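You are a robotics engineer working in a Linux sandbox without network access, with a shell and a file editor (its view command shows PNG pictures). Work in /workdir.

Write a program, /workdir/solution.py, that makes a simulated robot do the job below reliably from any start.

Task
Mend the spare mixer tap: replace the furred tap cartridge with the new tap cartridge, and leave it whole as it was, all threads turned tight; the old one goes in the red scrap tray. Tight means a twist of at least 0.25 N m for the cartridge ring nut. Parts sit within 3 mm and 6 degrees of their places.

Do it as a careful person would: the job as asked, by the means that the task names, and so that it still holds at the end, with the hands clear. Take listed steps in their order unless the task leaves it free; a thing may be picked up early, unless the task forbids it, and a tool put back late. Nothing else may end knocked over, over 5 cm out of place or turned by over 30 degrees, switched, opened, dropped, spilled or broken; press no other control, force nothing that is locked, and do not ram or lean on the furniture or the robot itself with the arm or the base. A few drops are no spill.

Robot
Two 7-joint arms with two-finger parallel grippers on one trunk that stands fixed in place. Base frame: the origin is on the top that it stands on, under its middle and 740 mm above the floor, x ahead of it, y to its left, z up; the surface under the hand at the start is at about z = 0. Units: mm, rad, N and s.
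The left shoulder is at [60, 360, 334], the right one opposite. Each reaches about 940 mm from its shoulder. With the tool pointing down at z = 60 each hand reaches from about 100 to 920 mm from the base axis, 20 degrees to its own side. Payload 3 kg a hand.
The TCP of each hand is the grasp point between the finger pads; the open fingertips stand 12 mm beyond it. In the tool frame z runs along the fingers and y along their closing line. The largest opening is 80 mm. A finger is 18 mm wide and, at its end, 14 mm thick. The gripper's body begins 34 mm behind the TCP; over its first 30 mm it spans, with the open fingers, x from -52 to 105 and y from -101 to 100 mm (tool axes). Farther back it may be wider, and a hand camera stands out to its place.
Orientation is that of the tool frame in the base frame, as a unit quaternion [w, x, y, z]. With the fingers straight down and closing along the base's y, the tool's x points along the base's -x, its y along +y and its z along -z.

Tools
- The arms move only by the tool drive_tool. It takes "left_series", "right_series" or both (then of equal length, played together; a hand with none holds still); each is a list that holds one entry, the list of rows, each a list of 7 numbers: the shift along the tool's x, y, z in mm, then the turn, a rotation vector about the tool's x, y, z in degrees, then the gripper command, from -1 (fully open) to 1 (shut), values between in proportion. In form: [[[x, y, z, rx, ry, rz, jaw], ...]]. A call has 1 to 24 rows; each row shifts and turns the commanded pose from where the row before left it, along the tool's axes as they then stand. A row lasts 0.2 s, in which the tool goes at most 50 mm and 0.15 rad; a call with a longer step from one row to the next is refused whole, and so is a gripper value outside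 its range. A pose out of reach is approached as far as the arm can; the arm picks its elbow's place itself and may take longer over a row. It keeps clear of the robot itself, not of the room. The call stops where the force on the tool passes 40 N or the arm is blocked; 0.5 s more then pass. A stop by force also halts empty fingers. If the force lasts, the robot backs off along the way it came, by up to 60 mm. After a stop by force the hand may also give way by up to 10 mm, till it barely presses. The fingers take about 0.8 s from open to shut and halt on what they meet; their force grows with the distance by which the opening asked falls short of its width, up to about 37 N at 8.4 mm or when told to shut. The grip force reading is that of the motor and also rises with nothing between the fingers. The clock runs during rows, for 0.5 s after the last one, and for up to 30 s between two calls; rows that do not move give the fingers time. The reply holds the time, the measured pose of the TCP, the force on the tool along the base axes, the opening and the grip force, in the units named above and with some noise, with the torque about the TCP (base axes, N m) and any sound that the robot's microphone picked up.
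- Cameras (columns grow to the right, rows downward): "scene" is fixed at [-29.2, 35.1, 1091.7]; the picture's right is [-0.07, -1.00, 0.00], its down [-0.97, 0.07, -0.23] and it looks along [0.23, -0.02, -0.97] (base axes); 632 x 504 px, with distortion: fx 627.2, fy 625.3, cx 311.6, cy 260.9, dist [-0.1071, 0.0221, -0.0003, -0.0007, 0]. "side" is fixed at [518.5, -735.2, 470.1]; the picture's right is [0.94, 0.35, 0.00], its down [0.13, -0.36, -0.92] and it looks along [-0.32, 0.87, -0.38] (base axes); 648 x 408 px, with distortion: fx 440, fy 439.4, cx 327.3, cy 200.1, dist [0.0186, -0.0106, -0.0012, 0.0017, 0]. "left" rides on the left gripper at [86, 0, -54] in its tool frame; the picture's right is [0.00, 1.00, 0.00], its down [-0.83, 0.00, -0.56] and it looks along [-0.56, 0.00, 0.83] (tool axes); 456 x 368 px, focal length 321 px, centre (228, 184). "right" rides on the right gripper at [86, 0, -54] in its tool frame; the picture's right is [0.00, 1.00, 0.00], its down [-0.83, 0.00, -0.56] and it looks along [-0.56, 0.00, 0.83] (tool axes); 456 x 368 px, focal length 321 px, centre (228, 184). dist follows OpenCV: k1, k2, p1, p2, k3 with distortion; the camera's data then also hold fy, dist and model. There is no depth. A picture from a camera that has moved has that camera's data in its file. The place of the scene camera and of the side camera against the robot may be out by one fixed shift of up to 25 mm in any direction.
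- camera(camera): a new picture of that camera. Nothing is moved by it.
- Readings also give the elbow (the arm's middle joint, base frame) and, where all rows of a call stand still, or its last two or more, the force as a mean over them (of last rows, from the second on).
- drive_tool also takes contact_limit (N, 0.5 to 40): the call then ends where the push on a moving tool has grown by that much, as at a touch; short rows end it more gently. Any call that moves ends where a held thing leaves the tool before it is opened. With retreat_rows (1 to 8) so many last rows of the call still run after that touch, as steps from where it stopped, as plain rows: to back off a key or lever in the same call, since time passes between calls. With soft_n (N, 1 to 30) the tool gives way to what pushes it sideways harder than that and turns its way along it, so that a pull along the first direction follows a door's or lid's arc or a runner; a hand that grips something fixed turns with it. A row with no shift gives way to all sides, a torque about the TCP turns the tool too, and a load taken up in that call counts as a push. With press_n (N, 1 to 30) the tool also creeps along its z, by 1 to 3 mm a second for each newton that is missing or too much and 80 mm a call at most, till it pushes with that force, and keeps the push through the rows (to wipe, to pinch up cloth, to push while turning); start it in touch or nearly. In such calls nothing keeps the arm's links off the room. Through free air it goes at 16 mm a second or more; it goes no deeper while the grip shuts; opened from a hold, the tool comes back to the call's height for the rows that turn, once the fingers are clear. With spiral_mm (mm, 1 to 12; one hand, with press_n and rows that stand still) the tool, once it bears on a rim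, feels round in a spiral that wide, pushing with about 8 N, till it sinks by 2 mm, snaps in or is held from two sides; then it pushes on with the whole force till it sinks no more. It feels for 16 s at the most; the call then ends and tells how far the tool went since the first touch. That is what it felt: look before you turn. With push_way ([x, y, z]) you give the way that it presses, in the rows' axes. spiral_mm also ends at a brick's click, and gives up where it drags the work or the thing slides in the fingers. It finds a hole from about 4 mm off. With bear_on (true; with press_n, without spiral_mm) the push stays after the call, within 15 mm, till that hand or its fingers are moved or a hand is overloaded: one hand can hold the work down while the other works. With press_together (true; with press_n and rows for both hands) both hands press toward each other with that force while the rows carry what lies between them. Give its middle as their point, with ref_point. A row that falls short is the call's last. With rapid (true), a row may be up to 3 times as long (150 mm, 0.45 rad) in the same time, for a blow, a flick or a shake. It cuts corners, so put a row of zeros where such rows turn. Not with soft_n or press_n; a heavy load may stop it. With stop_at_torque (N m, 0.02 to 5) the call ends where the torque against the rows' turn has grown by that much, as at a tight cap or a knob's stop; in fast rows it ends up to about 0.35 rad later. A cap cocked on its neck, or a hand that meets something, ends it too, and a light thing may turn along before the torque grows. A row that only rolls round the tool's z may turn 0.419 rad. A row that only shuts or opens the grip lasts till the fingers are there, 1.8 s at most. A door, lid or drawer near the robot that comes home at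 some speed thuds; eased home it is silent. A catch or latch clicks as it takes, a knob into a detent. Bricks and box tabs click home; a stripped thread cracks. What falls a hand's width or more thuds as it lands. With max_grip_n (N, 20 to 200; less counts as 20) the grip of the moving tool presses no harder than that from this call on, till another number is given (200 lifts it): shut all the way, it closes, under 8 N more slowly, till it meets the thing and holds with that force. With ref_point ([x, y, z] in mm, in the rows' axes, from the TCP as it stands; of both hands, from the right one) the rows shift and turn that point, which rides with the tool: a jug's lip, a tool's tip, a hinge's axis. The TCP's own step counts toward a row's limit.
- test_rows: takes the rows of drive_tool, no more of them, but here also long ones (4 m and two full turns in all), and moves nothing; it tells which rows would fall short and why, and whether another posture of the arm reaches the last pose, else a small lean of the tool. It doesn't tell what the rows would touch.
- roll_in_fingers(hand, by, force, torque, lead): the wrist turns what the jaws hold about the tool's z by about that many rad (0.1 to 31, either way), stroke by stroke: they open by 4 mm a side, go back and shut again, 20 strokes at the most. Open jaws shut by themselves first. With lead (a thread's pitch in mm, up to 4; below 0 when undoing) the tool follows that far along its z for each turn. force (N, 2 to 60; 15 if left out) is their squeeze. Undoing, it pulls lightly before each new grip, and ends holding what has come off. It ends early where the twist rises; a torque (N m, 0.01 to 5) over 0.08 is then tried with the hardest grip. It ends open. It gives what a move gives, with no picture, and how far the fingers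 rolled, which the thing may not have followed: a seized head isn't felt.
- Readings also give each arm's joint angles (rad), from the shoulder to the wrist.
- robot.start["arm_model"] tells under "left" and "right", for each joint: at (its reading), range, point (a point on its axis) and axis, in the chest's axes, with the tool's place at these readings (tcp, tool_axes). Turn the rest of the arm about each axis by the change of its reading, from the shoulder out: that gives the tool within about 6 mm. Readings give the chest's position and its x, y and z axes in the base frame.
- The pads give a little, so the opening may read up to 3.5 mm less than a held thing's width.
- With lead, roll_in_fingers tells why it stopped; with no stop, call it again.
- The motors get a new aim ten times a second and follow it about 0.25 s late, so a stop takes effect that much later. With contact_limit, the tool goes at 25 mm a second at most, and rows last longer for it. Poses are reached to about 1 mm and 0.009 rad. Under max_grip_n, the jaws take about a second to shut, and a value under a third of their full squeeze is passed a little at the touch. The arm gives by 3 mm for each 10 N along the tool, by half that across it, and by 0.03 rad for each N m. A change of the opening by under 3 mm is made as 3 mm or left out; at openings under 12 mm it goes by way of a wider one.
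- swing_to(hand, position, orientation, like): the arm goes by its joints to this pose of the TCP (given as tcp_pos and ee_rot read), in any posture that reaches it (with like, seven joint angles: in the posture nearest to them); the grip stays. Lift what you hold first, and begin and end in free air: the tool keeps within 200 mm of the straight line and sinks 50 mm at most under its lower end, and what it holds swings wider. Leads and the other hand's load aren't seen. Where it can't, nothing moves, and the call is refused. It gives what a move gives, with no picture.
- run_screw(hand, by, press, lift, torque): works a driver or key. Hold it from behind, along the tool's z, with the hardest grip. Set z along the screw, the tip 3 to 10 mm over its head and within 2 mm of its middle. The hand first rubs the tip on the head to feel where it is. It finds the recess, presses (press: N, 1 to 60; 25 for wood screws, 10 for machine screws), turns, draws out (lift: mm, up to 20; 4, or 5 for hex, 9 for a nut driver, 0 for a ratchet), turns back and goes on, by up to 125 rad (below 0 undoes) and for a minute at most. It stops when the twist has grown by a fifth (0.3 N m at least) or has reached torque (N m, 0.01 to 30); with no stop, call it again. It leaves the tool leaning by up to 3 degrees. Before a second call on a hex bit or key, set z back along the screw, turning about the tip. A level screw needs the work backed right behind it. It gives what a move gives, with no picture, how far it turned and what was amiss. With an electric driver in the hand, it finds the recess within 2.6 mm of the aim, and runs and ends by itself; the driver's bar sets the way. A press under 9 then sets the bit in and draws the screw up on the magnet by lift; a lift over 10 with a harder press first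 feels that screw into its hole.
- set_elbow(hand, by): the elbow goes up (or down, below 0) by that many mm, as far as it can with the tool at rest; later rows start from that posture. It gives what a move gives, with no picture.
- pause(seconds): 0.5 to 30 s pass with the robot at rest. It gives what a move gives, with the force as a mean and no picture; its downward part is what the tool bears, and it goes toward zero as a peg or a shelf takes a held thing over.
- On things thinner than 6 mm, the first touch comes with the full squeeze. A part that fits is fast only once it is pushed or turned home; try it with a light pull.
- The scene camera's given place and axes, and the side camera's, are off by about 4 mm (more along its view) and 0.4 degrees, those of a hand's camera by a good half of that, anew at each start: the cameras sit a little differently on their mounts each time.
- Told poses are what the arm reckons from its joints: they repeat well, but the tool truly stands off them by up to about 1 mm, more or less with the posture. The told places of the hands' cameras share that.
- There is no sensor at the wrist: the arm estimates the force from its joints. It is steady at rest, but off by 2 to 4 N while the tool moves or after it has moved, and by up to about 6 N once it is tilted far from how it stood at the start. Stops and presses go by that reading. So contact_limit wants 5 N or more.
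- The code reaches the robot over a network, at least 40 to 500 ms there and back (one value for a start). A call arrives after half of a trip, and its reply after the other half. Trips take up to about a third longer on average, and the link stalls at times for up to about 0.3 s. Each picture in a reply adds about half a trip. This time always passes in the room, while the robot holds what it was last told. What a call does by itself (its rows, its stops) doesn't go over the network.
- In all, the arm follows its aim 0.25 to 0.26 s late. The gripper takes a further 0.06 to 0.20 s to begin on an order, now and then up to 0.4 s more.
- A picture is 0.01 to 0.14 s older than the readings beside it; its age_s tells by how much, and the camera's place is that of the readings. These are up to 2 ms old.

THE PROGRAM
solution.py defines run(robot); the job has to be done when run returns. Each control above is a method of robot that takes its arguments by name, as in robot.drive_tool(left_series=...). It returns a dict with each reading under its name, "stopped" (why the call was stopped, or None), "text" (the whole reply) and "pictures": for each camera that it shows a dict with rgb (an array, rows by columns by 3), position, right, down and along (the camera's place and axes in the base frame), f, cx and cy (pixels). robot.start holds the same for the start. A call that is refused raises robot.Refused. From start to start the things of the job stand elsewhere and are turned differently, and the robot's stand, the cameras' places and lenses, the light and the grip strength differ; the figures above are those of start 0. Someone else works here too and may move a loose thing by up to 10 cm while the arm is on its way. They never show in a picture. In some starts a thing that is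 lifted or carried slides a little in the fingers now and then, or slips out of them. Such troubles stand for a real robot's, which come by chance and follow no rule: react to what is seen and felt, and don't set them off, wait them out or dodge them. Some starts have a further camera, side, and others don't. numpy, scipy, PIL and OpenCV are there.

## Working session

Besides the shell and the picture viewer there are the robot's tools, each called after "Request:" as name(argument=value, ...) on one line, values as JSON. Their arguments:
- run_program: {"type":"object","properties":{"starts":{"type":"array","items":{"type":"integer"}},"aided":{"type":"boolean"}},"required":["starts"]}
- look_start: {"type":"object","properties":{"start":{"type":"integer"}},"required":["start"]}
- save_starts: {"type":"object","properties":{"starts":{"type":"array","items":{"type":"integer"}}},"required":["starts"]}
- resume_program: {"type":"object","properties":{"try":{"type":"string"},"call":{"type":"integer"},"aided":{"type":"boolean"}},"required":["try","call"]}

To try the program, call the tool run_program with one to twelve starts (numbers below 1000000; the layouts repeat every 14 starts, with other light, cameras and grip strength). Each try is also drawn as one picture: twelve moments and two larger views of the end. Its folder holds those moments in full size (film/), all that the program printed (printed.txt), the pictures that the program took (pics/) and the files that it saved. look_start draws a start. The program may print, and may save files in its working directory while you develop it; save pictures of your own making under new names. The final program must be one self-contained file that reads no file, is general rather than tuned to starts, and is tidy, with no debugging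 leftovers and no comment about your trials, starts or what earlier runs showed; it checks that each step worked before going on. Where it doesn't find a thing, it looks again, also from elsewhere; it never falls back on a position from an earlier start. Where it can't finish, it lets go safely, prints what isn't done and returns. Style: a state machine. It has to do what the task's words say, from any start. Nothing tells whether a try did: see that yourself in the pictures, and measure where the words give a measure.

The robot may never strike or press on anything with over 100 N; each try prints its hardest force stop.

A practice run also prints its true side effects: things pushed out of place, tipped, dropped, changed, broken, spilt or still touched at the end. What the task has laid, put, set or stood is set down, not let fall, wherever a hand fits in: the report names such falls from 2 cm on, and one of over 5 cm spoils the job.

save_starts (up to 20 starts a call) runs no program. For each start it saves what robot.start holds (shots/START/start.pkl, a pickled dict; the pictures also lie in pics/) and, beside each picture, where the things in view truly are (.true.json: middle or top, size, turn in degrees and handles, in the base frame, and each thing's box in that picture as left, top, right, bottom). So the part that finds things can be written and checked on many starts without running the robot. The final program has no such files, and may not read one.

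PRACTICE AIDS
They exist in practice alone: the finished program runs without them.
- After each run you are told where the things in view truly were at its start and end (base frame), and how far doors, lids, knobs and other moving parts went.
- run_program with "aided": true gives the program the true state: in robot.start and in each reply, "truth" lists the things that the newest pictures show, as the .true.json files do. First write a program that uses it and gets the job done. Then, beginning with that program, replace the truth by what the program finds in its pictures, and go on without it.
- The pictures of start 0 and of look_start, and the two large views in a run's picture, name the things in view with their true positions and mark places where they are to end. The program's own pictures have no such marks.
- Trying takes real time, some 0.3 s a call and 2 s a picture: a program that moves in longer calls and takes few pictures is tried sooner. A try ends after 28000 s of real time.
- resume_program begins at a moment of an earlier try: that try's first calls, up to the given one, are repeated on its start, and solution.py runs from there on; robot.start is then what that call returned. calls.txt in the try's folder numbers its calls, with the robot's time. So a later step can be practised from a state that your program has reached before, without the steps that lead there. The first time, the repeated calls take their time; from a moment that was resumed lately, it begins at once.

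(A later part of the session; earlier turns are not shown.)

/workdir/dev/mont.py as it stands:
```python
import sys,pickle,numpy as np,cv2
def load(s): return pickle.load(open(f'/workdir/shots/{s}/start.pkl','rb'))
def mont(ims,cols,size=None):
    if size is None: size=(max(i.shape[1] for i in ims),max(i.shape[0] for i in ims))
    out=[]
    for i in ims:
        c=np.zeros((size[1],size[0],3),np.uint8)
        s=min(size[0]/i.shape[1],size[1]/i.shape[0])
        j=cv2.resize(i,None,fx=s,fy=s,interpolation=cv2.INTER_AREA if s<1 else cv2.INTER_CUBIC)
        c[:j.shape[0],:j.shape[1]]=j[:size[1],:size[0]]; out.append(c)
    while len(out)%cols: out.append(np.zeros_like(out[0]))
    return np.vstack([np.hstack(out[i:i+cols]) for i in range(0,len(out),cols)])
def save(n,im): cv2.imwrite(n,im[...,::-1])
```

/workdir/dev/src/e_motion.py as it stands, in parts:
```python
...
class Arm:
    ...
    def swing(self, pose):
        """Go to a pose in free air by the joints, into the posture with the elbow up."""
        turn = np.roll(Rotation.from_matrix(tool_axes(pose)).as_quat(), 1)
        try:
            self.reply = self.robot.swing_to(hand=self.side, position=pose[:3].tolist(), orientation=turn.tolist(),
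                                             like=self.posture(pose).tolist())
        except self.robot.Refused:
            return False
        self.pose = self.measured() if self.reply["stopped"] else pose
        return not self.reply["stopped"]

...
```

```bash
cd /workdir; cat dev/src/f_job.py; cat dev/stub.py; cat dev/log.py; cat dev/lg.py
```

```text
# --------------------------------------------------------------------------------------- job

HOVER = 65.0            # a grasp is looked at from this far back
HAND_HEIGHT = 100.0     # the least height of an empty hand on its way
CARRY_HEIGHT = 78.0     # the least height of a part's foot on its way
TIGHT_SPOT = 4.0        # the least clearance at a grasp


class Job:
    """The state machine. Each state does one step, checks it, and returns the next state."""

    def __init__(self, robot):
        self.robot, self.room = robot, Room()
        self.arms = [Arm(robot, side, self.room) for side in ("left", "right")]
        self.arm = None                 # the arm that works on the tap
        self.out = None                 # the arm that is over the table
        self.tap = None                 # its axis and the way its lever points
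        self.tray = None
        self.scene_shift = np.zeros(3)
        self.on_tap = {LEVER, NUT, OLD}
        self.lies = {}                  # loose parts, as last seen
        self.held, self.hold = None, None       # the part in the hand, and how it lies in the tool's axes

    def run(self):
        state, tries = self.survey, 0
        try:
            while state:
                try:
                    print("state", state.__name__)
                    state, tries = state(), 0
                except Trouble as trouble:
                    tries += 1
                    print(f"{state.__name__}: {trouble}")
                    self.let_go()
                    if tries == 2:
                        raise Stuck(f"{state.__name__} keeps failing")
        except Stuck as reason:
            print("Not done:", reason)

    def let_go(self):
        if self.out:
            self.out.jaws(80.0)
            self.held, self.out.load = None, np.zeros((0, 4))
            self.out.move(raised(self.out.pose, 70))

    # States.

    def survey(self):
        for arm in self.arms:
            arm.swing_round(130 if arm.side == "left" else -80)
        self.views = [self.overhead(), View(self.robot.start["pictures"]["scene"])]
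        tap, tray, new = (spot(self.views[0]) for spot in (spot_tap, spot_tray, spot_blue))
        self.tap, self.tray = Lie.standing(tap), tray[0]
        self.note(NEW, Lie.standing(new))
        self.room.map_clutter(self.views, self.tray)
        self.room.things["tap"] = [(*tap[:2], 125, 150)]
        self.arm = min(self.arms, key=lambda arm: abs(np.linalg.norm((tap - arm.shoulder)[:2]) - 580))
        return self.measure_tap

    def measure_tap(self):
        arm, rough = self.bring_out(self.arm), self.tap.foot
        if not self.reach(arm, self.yaws_by_room(arm, rough, 235.0), 0):
            raise Stuck("the tap is out of reach")
        self.tap = self.see_lever_on_tap(arm, [arm.look()])
        views = []
        for z, side in ((225, 0), (225, 1), (165, 1), (165, 0.5), (165, 0)):
            low, high = self.yaw_window(arm, z, 140, 80.0)
            if arm.travel(pose_at(self.tap.foot, z, low + side * (high - low)), ignore=["tap"]):
                arm.raise_elbow()
                views.append(arm.look())
        self.tap = self.see_lever_on_tap(arm, views)
        self.scene_shift = self.tap.foot - rough
        for view in self.views:
            view.origin = view.told_origin + self.scene_shift
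        self.tray = self.tray + self.scene_shift
        self.note(NEW, Lie.standing(self.lies[NEW].foot + self.scene_shift))
        self.room.map_clutter(self.views, self.tray)
        self.note_tap()
        return self.lever_off

    def lever_off(self):
        arm = self.bring_out(self.arm)
        seated = self.seated(LEVER)
        self.grip_on_tap(LEVER, [self.grasp(LEVER, seated, turn) for turn in self.lever_turns(arm)])
        self.pull_off(LEVER)
        self.park(arm)
        return self.nut_off

    def nut_off(self):
        arm = self.bring_out(self.arm)
        z = NUT.seat + NUT.grip
        low, high = self.yaw_window(arm, z, 120, NUT.width + 16)
        self.grip_on_tap(NUT, [pose_at(self.tap.foot, z, low)])
        turned = 0.0
        while True:
            turned += high - low
            z = NUT.seat + NUT.grip + min(THREAD_PITCH * turned / 360, THREAD_LENGTH)
            self.stroke(pose_at(self.tap.foot, z, high))
            arm.move(raised(arm.pose, 4.0), rest=3)
            if turned > 900: arm.look()
            if arm.measured()[2] > z + 2.8 and arm.force()[2] > -4 and turned > 360:
                break
            if turned > 2200:
                raise Trouble("the ring nut does not come loose")
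            self.grip_again(NUT, pose_at(self.tap.foot, z, low))
        self.take_up(NUT, Lie.standing(self.tap.foot, arm.measured()[2] - NUT.grip))
        self.pull_off(NUT)
        self.park(arm)
        return self.old_out

    def old_out(self):
        arm = self.bring_out(self.arm)
        self.grip_on_tap(OLD, self.yaws_by_room(arm, self.tap.foot, OLD.seat + OLD.grip))
        self.pull_off(OLD)
        self.lay_in_tray(arm)
        return self.new_in

    def new_in(self):
        self.fetch(NEW)
        self.lower_onto_tap(NEW, NEW.seat + 2)
        self.press(NEW, 26.0)
        self.release(self.arm, NEW)
        self.on_tap.add(NEW)
        return self.nut_on

    def nut_on(self):
        arm = self.arm
        z = NUT.seat + NUT.grip
        self.fetch(NUT)
        low, high = self.yaw_window(arm, z, 120, NUT.width + 16, tested=False)
        self.lower_onto_tap(NUT, NUT.seat + THREAD_LENGTH, high)
        arm.move(raised(arm.pose, -3.0), rest=2)
        self.held, arm.load = None, np.zeros((0, 4))
        self.stroke(arm.pose - [0, 0, 0.4, high - low, 0])
        turned = high - low
        while turned < 1500:
            z = NUT.seat + NUT.grip + max(THREAD_LENGTH - THREAD_PITCH * turned / 360, 0)
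            self.grip_again(NUT, pose_at(self.tap.foot, z, high))
            if turned < 900:
                self.stroke(pose_at(self.tap.foot, z - 1.5, low))
            else:
                for yaw in np.linspace(high, low, 7)[1:]:
                    self.stroke(pose_at(self.tap.foot, z - 0.5, yaw))
                    arm.look()
            turned += high - low
        self.release(arm, NUT)
        self.on_tap.add(NUT)
        return self.lever_on

    def lever_on(self):
        self.fetch(LEVER)
        self.lower_onto_tap(LEVER, LEVER.seat + 2)
        self.press(LEVER, 30.0)
        self.release(self.arm, LEVER)
        self.on_tap.add(LEVER)
        return self.finish

    def finish(self):
        self.see_lever_on_tap(self.arm, [self.arm.look()])
        self.put_away(self.arm)
        self.overhead()

    # Bookkeeping.

    def overhead(self):
        view = View(self.robot.camera(camera="scene")["pictures"]["scene"])
        view.origin = view.told_origin + self.scene_shift
        return view

    def seated(self, part):
        return Lie.standing(self.tap.foot, part.seat, self.tap.heading)

    def note(self, part, lie):
        self.lies[part] = lie
        self.room.things[part.name] = [(x, y, radius, z + 0.8 * radius) for (x, y, z), radius in
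                                       zip(lie.at(part.balls[:, :3]), part.balls[:, 3])]

    def note_tap(self):
        top = LEVER.seat + LEVER.height if LEVER in self.on_tap else STEM_TOP
        arm_top = top if LEVER in self.on_tap else 75
        shapes = ([(0, 26, top)] + [(ahead, 15, arm_top) for ahead in (35, 55, 75)]
                  + [(ahead, 15, 75) for ahead in (90, 105)] + [(ahead, 62, 18) for ahead in (-25, 25)])
        self.room.things["tap"] = [(*self.tap.at((ahead, 0, 0))[:2], radius, z) for ahead, radius, z in shapes]
        self.room.things["tray"] = [(*self.tray[:2], 78, TRAY_RIM)]

    def take_up(self, part, lie, arm=None):
        """From now on the part, which lies so, rides with the hand."""
        arm = arm or self.arm
        self.held, self.hold = part, lie.seen_from(arm.read("tcp_pos"), arm.axes())
        arm.load = np.c_[self.hold.at(part.balls[:, :3]), part.balls[:, 3]]
        self.lies.pop(part, None)
        self.room.things.pop(part.name, None)

    def pose_for(self, place, z, yaw, pitch=None):
        """The hand's pose that puts the held part's foot there: upright, unless a pitch is given."""
        if pitch is None:
            pitch = -np.degrees(np.arctan2(self.hold.axes[0, 2], -self.hold.axes[2, 2]))
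        pose = pose_at(place, z, yaw, pitch)
        pose[:3] -= tool_axes(pose) @ self.hold.foot
        return pose

    def held_lie(self, arm):
        return self.hold.carried(arm.read("tcp_pos"), arm.axes())

    # Going places.

    def rest_bearing(self, arm):
        """An idle arm points away from the tap, so that its shoulder leaves the most room."""
        away = wrap(bearing(self.tap.foot - arm.shoulder) + 180)
        return np.clip(abs(away) - 10, 80, 150) * np.sign(arm.shoulder[1])

    def put_away(self, arm):
        high = arm.polar(arm.pose)
        high[1:] = 470, 430, 0, 0
        if not arm.travel(arm.unpolar(high)):
            raise Trouble(f"the {arm.side} arm cannot withdraw")
        arm.swing_round(self.rest_bearing(arm))
        self.out = None

    def bring_out(self, arm):
        if self.out is not arm:
            for other in self.arms:
                if other is not arm:
                    self.put_away(other)
            arm.swing_round(-30 * np.sign(arm.shoulder[1]))
            self.out = arm
        return arm

    def yaws_by_room(self, arm, place, z, pitch=0.0, ignore=("tap",)):
        """Poses over a place, those with the most room and the least twist of the wrist first."""
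        twists = np.arange(-180, 180, 15.0)
        poses = np.array([pose_at(place, z, bearing(place - arm.shoulder) + twist, pitch) for twist in twists])
        room = np.minimum(arm.clearance(poses, ignore), arm.clearance(raised(poses, HOVER), ignore))
        order = np.argsort(abs(twists) / 20 - np.minimum(room, 40))
        return poses[order][room[order] > TIGHT_SPOT]

    def yaw_window(self, arm, z, most, opening, tested=True):
        """The widest range of yaw, up to the given one, through which the hand can turn over the tap."""
        yaws = bearing(self.tap.foot - arm.shoulder) + arm.twist_middle + np.arange(-140, 141, 5.0)
        poses = np.array([pose_at(self.tap.foot, z, yaw) for yaw in yaws])
        room = np.minimum(arm.clearance(poses, ["tap"], opening), 45)
        for steps in range(most // 5, 5, -1):
            least = np.lib.stride_tricks.sliding_window_view(room, steps + 1).min(axis=1)
            first = np.argmax(least - abs(np.arange(len(least)) - len(least) / 2) / 10)
            if least[first] > 20:
                return yaws[first], yaws[first + steps]
        raise Stuck("there is no room to turn the hand over the tap")

    def lever_turns(self, arm):
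        """The hand's yaws against the handle with which it can hold the lever on the tap."""
        turns = np.array([0, 12, -12, 24, -24, 180, 168, 192, 156, 204])
        room = arm.clearance(np.array([self.grasp(LEVER, self.seated(LEVER), turn) for turn in turns]), ["tap"])
        order = np.argsort(np.arange(len(turns)) / 2 - np.minimum(room, 25))
        return turns[order][room[order] > TIGHT_SPOT]

    def reach(self, arm, poses, back=HOVER, ignore=()):
        """Go and wait behind the first of these poses that the arm can go on to; return its index."""
        for index, pose in enumerate(poses[:12]):
            hover = backed_off(pose, back)
            if arm.travel(hover, [pose], ignore):
                arm.raise_elbow()
                arm.settle()
                return [index]
        return []

    # Handling.

    def grasp(self, part, lie, turn, pitch=0.0):
        centre = lie.at((0, 0, part.grip))
        return pose_at(centre, centre[2], lie.heading + turn, pitch)

    def close_on(self, arm, part):
        width = arm.jaws(0.0, rest=5)
        if abs(width - part.width) > 4:
            raise Trouble(f"the fingers closed to {width:.0f} mm, not on the {part.name}")

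    def check_grip(self, arm):
        if abs(arm.read("opening") - self.held.width) > 6:
            raise Dropped(f"the {self.held.name} is no longer held")

    def grip_on_tap(self, part, poses):
        arm = self.arm
        arm.jaws(min(part.width + 26, 80))
        back = max(self.room.things["tap"][0][3] + 25 - poses[0][2], 45)
        for index in self.reach(arm, poses, back):
            arm.look()
            if arm.move(poses[index], step=8, rest=2, contact_limit=12):
                raise Trouble(f"something is in the way of the {part.name}")
            arm.settle()
            arm.look()
            self.close_on(arm, part)
            arm.look()
            if part is not NUT:
                self.take_up(part, self.seated(part))
            return
        raise Stuck(f"the hand cannot get at the {part.name}")

    def stroke(self, pose):
        arm = self.arm
        rows = int(np.ceil(abs(pose[3] - arm.pose[3]) / 12))
        arm.drive([*np.linspace(arm.pose, pose, rows + 1)[1:], pose])

    def grip_again(self, part, pose):
        arm = self.arm
        arm.pose, here = arm.pose, arm.pose
        arm.move(pose_at(pose, pose[2], here[3]))
        arm.jaws(part.width + 16, rest=1)
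        arm.drive(np.linspace(arm.pose, pose, int(np.ceil(abs(pose[3] - arm.pose[3]) / 22)) + 1)[1:])
        arm.settle()
        self.close_on(arm, part)

    def pull_off(self, part):
        arm = self.arm
        arm.move(raised(arm.pose, STEM_TOP + 12 - self.held_lie(arm).foot[2] - 20 * (part is OLD)), step=4, rest=1)
        self.check_grip(arm)
        self.on_tap.discard(part)
        self.note_tap()
        self.see_held(arm)

    def free_spots(self, arm):
        """Poses that stand the held part on a free piece of table, near the tap ones first."""
        places = GRID[::5, ::5].reshape(-1, 3)
        places = places[(places[:, 0] > 120) & (np.linalg.norm(places - self.tap.foot, axis=1) < 520)]
        room = self.room.clearance(places + 15 * UP, 0.0, arm)
        reach = np.linalg.norm((places - self.arm.shoulder)[:, :2], axis=1)
        good = (room > 60) & (reach > 340) & (reach < 740)
        places = places[good]
        twist = arm.polar(arm.pose)[3]
        poses = np.array([[self.pose_for(place, 0, bearing(place - arm.shoulder) + twist + more)
                           for more in (0, -30, 30, -60, 60, -90, 90)] for place in places])
        room = arm.clearance(poses, opening=80.0)
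        cost = (np.linalg.norm(places - self.tap.foot, axis=1)[:, None] + 6 * np.arange(poses.shape[1])
                - 3 * np.minimum(room, 45) + 1e4 * (room < arm.ROOMY))
        best = cost.argmin(axis=1)
        order = np.argsort(cost.min(axis=1))
        return [poses[n, best[n]] for n in order if room[n, best[n]] >= arm.ROOMY]

    def park(self, arm):
        for pose in self.free_spots(arm)[:12]:
            if arm.travel(raised(pose, CARRY_HEIGHT), [pose]):
                arm.look()
                return self.set_down(arm, pose)
        raise Stuck(f"there is no room for the {self.held.name}")

    def set_down(self, arm, pose):
        part = self.held
        self.check_grip(arm)
        arm.move(raised(pose, 8), rest=1)
        self.see_held(arm)
        arm.move(raised(pose, -1.5), step=3, rest=2, contact_limit=10)
        self.note(part, self.held_lie(arm))
        self.release(arm, part)
        arm.look()

    def release(self, arm, part):
        self.held, arm.load = None, np.zeros((0, 4))
        arm.jaws(part.width + 8, rest=2)
        arm.jaws(min(part.width + 26, 80), rest=1)
        arm.move(backed_off(arm.pose, max(HOVER, HAND_HEIGHT - arm.pose[2])), rest=1)
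        arm.settle()

    def lay_in_tray(self, arm):
        outward = bearing(self.tray - arm.shoulder)
        place = self.tray + 15 * level(outward)
        options = [self.pose_for(place, TRAY_FLOOR + 17.5 * np.sin(np.radians(abs(pitch))), outward + twist, pitch)
                   for pitch in (0, -10, -18, -25, -30) for twist in (0, 30, -30, 60, -60, 90, -90)]
        for pose in options:
            if arm.clearance(np.linspace(pose, raised(pose, 90), 4), ["tray"]).min() > TIGHT_SPOT \
                    and arm.travel(raised(pose, 90), [pose]):
                arm.look()
                return self.set_down(arm, pose)
        raise Stuck("the tray is out of reach")

    def fetch(self, part):
        arm = self.arm
        for _ in range(3):
            lie = self.find(part)
            if part is LEVER:
                turns = self.lever_turns(arm)
            else:
                turns = self.yaws_by_room(arm, lie.foot, part.grip, ignore=[part.name])[:, 3] - lie.heading
            if self.pick(arm, part, [(turn, 0.0) for turn in turns]):
                return
            self.shift(part)
        raise Stuck(f"the {part.name} cannot be picked up")

    def shift(self, part):
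        lie = self.lies[part]
        for arm in self.arms:
            outward = bearing(lie.foot - arm.shoulder) - lie.heading
            options = [(outward + twist, pitch) for pitch in (0, -15, -25, -32) for twist in (0, 20, -20, 40, -40)]
            if self.pick(arm, part, options):
                return self.park(arm)
        raise Stuck(f"the {part.name} is out of reach")

    def pick(self, arm, part, options):
        lie = self.lies[part]
        opening = min(part.width + 36, 80)
        poses = np.array([self.grasp(part, lie, *option) for option in options]).reshape(-1, 5)
        back = max(HOVER, HAND_HEIGHT - part.grip)
        usable = [n for n, pose in enumerate(poses) if
                  arm.clearance(np.linspace(pose, backed_off(pose, back), 4), [part.name], opening).min() > TIGHT_SPOT]
        if not usable:
            return False
        self.bring_out(arm).jaws(opening)
        for index in self.reach(arm, poses[usable], back):
            option = options[usable[index]]
            for distance in (30, 0):
                self.see_loose(arm, part)
                arm.move(backed_off(self.grasp(part, self.lies[part], *option), distance), step=10, rest=2)
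                arm.settle()
            arm.look()
            self.close_on(arm, part)
            self.take_up(part, self.lies[part], arm)
            self.see_held(arm)
            arm.move(raised(arm.pose, CARRY_HEIGHT))
            self.check_grip(arm)
            return True
        return False

    def lower_onto_tap(self, part, z, yaw=None):
        arm = self.arm
        mouth = 100.0 if part is NEW else STEM_TOP
        if part is LEVER:
            yaws = [self.tap.heading + arm.measured()[3] - self.held_lie(arm).heading]
        elif yaw is None:
            yaws = self.yaws_by_room(arm, self.tap.foot, z + part.grip)[:, 3]
        else:
            yaws = [yaw]
        self.room.things["tap"][0] = (*self.tap.foot[:2], 26, mouth)
        poses = [self.pose_for(self.tap.foot, z, yaw) for yaw in yaws]
        for index in self.reach(arm, poses, mouth + 22 - z):
            self.check_grip(arm)
            self.see_held(arm)
            aim = self.tap.foot + self.aim_off(part)
            arm.move(self.pose_for(aim, mouth + 6, yaws[index]), rest=2)
            arm.settle()
            arm.look()
            arm.move(self.pose_for(aim, z, yaws[index]), step=3, rest=2, contact_limit=9)
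            arm.look()
            self.note_tap()
            return
        raise Stuck(f"the {part.name} cannot be brought to the tap")

    def press(self, part, force):
        arm = self.arm
        here = arm.pose
        for push in (8, 14, 20, force):
            arm.move(raised(here, part.seat - self.held_lie(arm).foot[2] * 0 - (here[2] - part.grip) - push / STIFFNESS), step=2, rest=3)
        arm.look()
        arm.move(pose_at(here, arm.measured()[2], here[3], here[4]), step=4, rest=2)
        arm.look()


def run(robot):
    Job(robot).run()

NAMES={LEVER:'mixer lever',NUT:'cartridge ring nut',OLD:'furred tap cartridge',NEW:'new tap cartridge'}
def true_lie(spy,part):
    t=spy.truth[NAMES[part]]; c=np.array(t['centre'],float)
    if t['tilt']>8: raise Stuck(f'tilted {t}')
    if part is LEVER:
        h=t['yaw']-90; return Lie.standing(c-34*level(h),round(c[2]-16),h)
    return Lie.standing(c,max(0,c[2]-part.height/2-.5))
def _tap(s,arm,views):
    return Lie.standing(s.robot.truth['cartridge ring nut']['centre'],0,s.robot.truth['mixer lever']['yaw']-90)
def _held(s,arm): arm.look()
def _loose(s,arm,part):
    arm.look(); s.note(part,true_lie(s.robot,part))
def _find(s,part):
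    lie=s.lies.get(part) or true_lie(s.robot,part)
    for arm in (s.arm,*s.arms):
        P=[p for pitch in (0,-15,-30) for p in s.yaws_by_room(arm,lie.foot,190.,pitch,())[:2]]
        if P and s.reach(s.bring_out(arm),P,0): break
    arm.look(); s.note(part,true_lie(s.robot,part)); return s.lies[part]
OFF={}
Job.see_lever_on_tap=_tap; Job.see_held=_held; Job.see_loose=_loose; Job.find=_find
Job.aim_off=lambda s,part: np.array(OFF.get(part,(0,0,0)),float)
def run(robot):
    Job(Spy(robot)).run()


# ---- dev only
import pickle, time as _time
np.set_printoptions(precision=1, suppress=True, linewidth=220)
class Spy:
    """Wraps the robot: prints each call, saves pictures with truth."""
    def __init__(s, robot, verbose=True):
        s.r=robot; s.start=robot.start; s.last=robot.start; s.Refused=robot.Refused; s.n=0; s.tag=''; s.log=[]; s.verbose=verbose
        s.truth={t['name']:t for t in robot.start.get('truth') or []}
    def __getattr__(s,name):
        def call(**kw):
            try: r=getattr(s.r,name)(**kw)
            except s.Refused as e:
                print('   REFUSED',name,e); raise
            s.n+=1
            if name=='camera':
                c=kw['camera']; p=dict(r['pictures'][c]); p['rgb']=cv2.imencode('.png',p['rgb'][...,::-1])[1]
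                for t in r.get('truth') or []: s.truth[t['name']]=t
                import sys; f=sys._getframe(1); st=[]
                while f and len(st)<4: st.append(f.f_code.co_name); f=f.f_back
                rec=dict(n=s.n,cam=c,tag=s.tag,stack=st,pic=p,truth=r.get('truth'),rd={k:v for k,v in s.last.items() if k not in('pictures','truth','arm_model')})
                with open('log.pkl','ab') as o: pickle.dump(rec,o)
                if s.verbose: print(f'  {s.n} pic {c} {st[1:3]}',' | '.join(f"{t['name'][:6]} {[int(v) for v in t['centre']]} {t['yaw']:.0f} {t['tilt']}" for t in r.get('truth') or [] if any(k in t['name'] for k in('cartridge','lever'))))
            elif name=='test_rows':
                bad=[v for k,v in r.items() if 'fall short' in k and v]
                if bad and s.verbose: print(f'  {s.n} test short',str(bad)[:150])
            else:
                s.last=r; h=kw.get('hand') or ('left' if 'left_series' in kw else 'right')
                ex=[l for l in r['text'].split('\n') if not l.startswith(('chest','left_','right_','t:','right joints','left joints','stopped'))]
                R=Rotation.from_quat(np.roll(r[h+'_ee_rot'],-1)).as_matrix(); yaw=bearing(R[:,1])-90; pit=np.degrees(np.arctan2(R[:,2]@level(yaw),-R[2,2]))
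                if s.verbose: print(f"  {s.n} {name[:5]} {h[0]} t{r['t']:.0f} {np.array(r[h+'_tcp_pos'])} {wrap(yaw):.1f} {pit:.1f} F{np.array(r.get(h+'_mean force',r[h+'_wrist_force']))} Mz{r[h+'_ft_torque'][2]} o{r[h+'_opening']} g{r[h+'_gripper_force']:.0f} q3 {r[h+'_joint angles'][2]:.1f}",(r['stopped'] or '')[:60],str(ex)[:120] if ex else '')
            return r
        return call
import pickle,glob,cv2,numpy as np,sys
sys.path.insert(0,'/workdir/dev')
from mont import mont,save
def recs(run):
    d=glob.glob(f'/workdir/runs/{run}*')[0] if not run.startswith('/') else run
    out=[]
    try: f=open(d+'/log.pkl','rb')
    except FileNotFoundError: return out
    while True:
        try: r=pickle.load(f)
        except EOFError: break
        r['pic']['rgb']=cv2.imdecode(r['pic']['rgb'],1)[...,::-1].copy(); r['run']=d.split('/')[-1]; out.append(r)
    return out
def show(rs,cols,sc,out='/workdir/dev/m1.png'):
    ims=[]
    for r in rs:
        i=r.get('im',r['pic']['rgb']); i=cv2.rotate(i,cv2.ROTATE_180) if r['cam'] in('left','right') else i.copy()
        cv2.putText(i,f"{r['run'][:3]}:{r['n']} {r['stack'][1]} {r.get('note','')}",(5,i.shape[0]-8),0,.55*i.shape[1]/456,(255,255,0),1); ims.append(i)
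    save(out,mont(ims,cols,(int(456*sc),int(368*sc))))
if __name__=='__main__':
    rs=recs(sys.argv[1]); ns=[int(a) for a in sys.argv[4:]]
    show([r for r in rs if not ns or r['n'] in ns],int(sys.argv[2]),float(sys.argv[3]))
```

```bash
cd /workdir; cat dev/mont.py; ls shots/0 shots/0/pics; ls runs; python3 - <<'E'
import sys; sys.path.insert(0,'dev')
from mont import *
import glob,cv2,pickle
ims=[]
for s in range(14):
    d=pickle.load(open(f'shots/{s}/start.pkl','rb'))
    i=d['pictures']['scene']['rgb'][...,:3].copy()
    cv2.putText(i,str(s),(10,40),0,1.3,(255,255,0),3); ims.append(i)
    p=d['pictures']['scene']
    print(s,np.round(p['position']),np.round(p['along'],2),round(p['f']),p['rgb'].shape,np.round(d['left_tcp_pos']),np.round(d['right_tcp_pos']),list(d['pictures']))
save('dev/m1.png',mont(ims,4,(474,378)))
E
```

```text
import sys,pickle,numpy as np,cv2
def load(s): return pickle.load(open(f'/workdir/shots/{s}/start.pkl','rb'))
def mont(ims,cols,size=None):
    if size is None: size=(max(i.shape[1] for i in ims),max(i.shape[0] for i in ims))
    out=[]
    for i in ims:
        c=np.zeros((size[1],size[0],3),np.uint8)
        s=min(size[0]/i.shape[1],size[1]/i.shape[0])
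        j=cv2.resize(i,None,fx=s,fy=s,interpolation=cv2.INTER_AREA if s<1 else cv2.INTER_CUBIC)
        c[:j.shape[0],:j.shape[1]]=j[:size[1],:size[0]]; out.append(c)
    while len(out)%cols: out.append(np.zeros_like(out[0]))
    return np.vstack([np.hstack(out[i:i+cols]) for i in range(0,len(out),cols)])
def save(n,im): cv2.imwrite(n,im[...,::-1])
shots/0:
pics
start.pkl

shots/0/pics:
000_left.json
000_left.png
000_left.true.json
000_right.json
000_right.png
000_right.true.json
000_scene.json
000_scene.png
000_scene.true.json
000_side.json
000_side.png
000_side.true.json
002_start0
003_start0
004_start0
005_start0
006_start0
007_start0
008_start0
009_start0
010_start0
011_start0
012_start0
013_start0
014_start0
017_start13
017_start2
018_start2
019_start14
020_start14
021_start14
021_start15
021_start16
021_start17
021_start18
021_start19
021_start20
021_start21
0 [ -29.   35. 1092.] [ 0.23 -0.02 -0.97] 627 (504, 632, 3) [393. 465. 414.] [484. -36. 430.] ['scene', 'right', 'left', 'side']
1 [ 120.  228. 1031.] [ 0.25 -0.04 -0.97] 616 (504, 632, 3) [452. 497. 383.] [480.  70. 416.] ['scene', 'right', 'left', 'side']
2 [ 173.   -2. 1459.] [-0.01  0.02 -1.  ] 627 (504, 632, 3) [413. 530. 377.] [482.  57. 367.] ['scene', 'right', 'left', 'side']
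3 [ 276.  100. 1126.] [-0.12 -0.04 -0.99] 571 (504, 632, 3) [456. 494. 376.] [506.  92. 426.] ['scene', 'right', 'left', 'side']
4 [ -35. -115. 1046.] [ 0.25  0.27 -0.93] 365 (504, 632, 3) [423. 513. 406.] [483.  44. 409.] ['scene', 'right', 'left', 'side']
5 [ -49.  105. 1074.] [ 0.33 -0.08 -0.94] 443 (504, 632, 3) [486. 432. 350.] [572.  22. 419.] ['scene', 'right', 'left', 'side']
6 [ 167.   59. 1083.] [ 0.03 -0.04 -1.  ] 465 (504, 632, 3) [517. 209. 415.] [ 522. -187.  364.] ['scene', 'right', 'left', 'side']
7 [-130. -146. 1035.] [ 0.4   0.13 -0.91] 501 (504, 632, 3) [477. 291. 338.] [ 565. -192.  343.] ['scene', 'right', 'left', 'side']
8 [  14.  -26. 1092.] [ 0.19  0.07 -0.98] 611 (504, 632, 3) [386. 549. 322.] [617.  15. 349.] ['scene', 'right', 'left', 'side']
9 [-176.  163. 1315.] [ 0.34  0.05 -0.94] 627 (504, 632, 3) [427. 519. 390.] [483.  41. 373.] ['scene', 'right', 'left', 'side']
10 [ 114.   99. 1121.] [ 0.05 -0.06 -1.  ] 536 (504, 632, 3) [465. 504. 402.] [610. -19. 419.] ['scene', 'right', 'left', 'side']
11 [342. 180. 992.] [-0.13  0.19 -0.97] 552 (504, 632, 3) [462. 488. 355.] [479.  80. 397.] ['scene', 'right', 'left', 'side']
12 [ 179.   77. 1087.] [ 0.02 -0.02 -1.  ] 547 (504, 632, 3) [333. 481. 327.] [532.  48. 398.] ['scene', 'right', 'left', 'side']
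13 [ -55.  113. 1078.] [ 0.31 -0.15 -0.94] 436 (504, 632, 3) [434. 517. 375.] [612.   7. 412.] ['scene', 'right', 'left', 'side']
```

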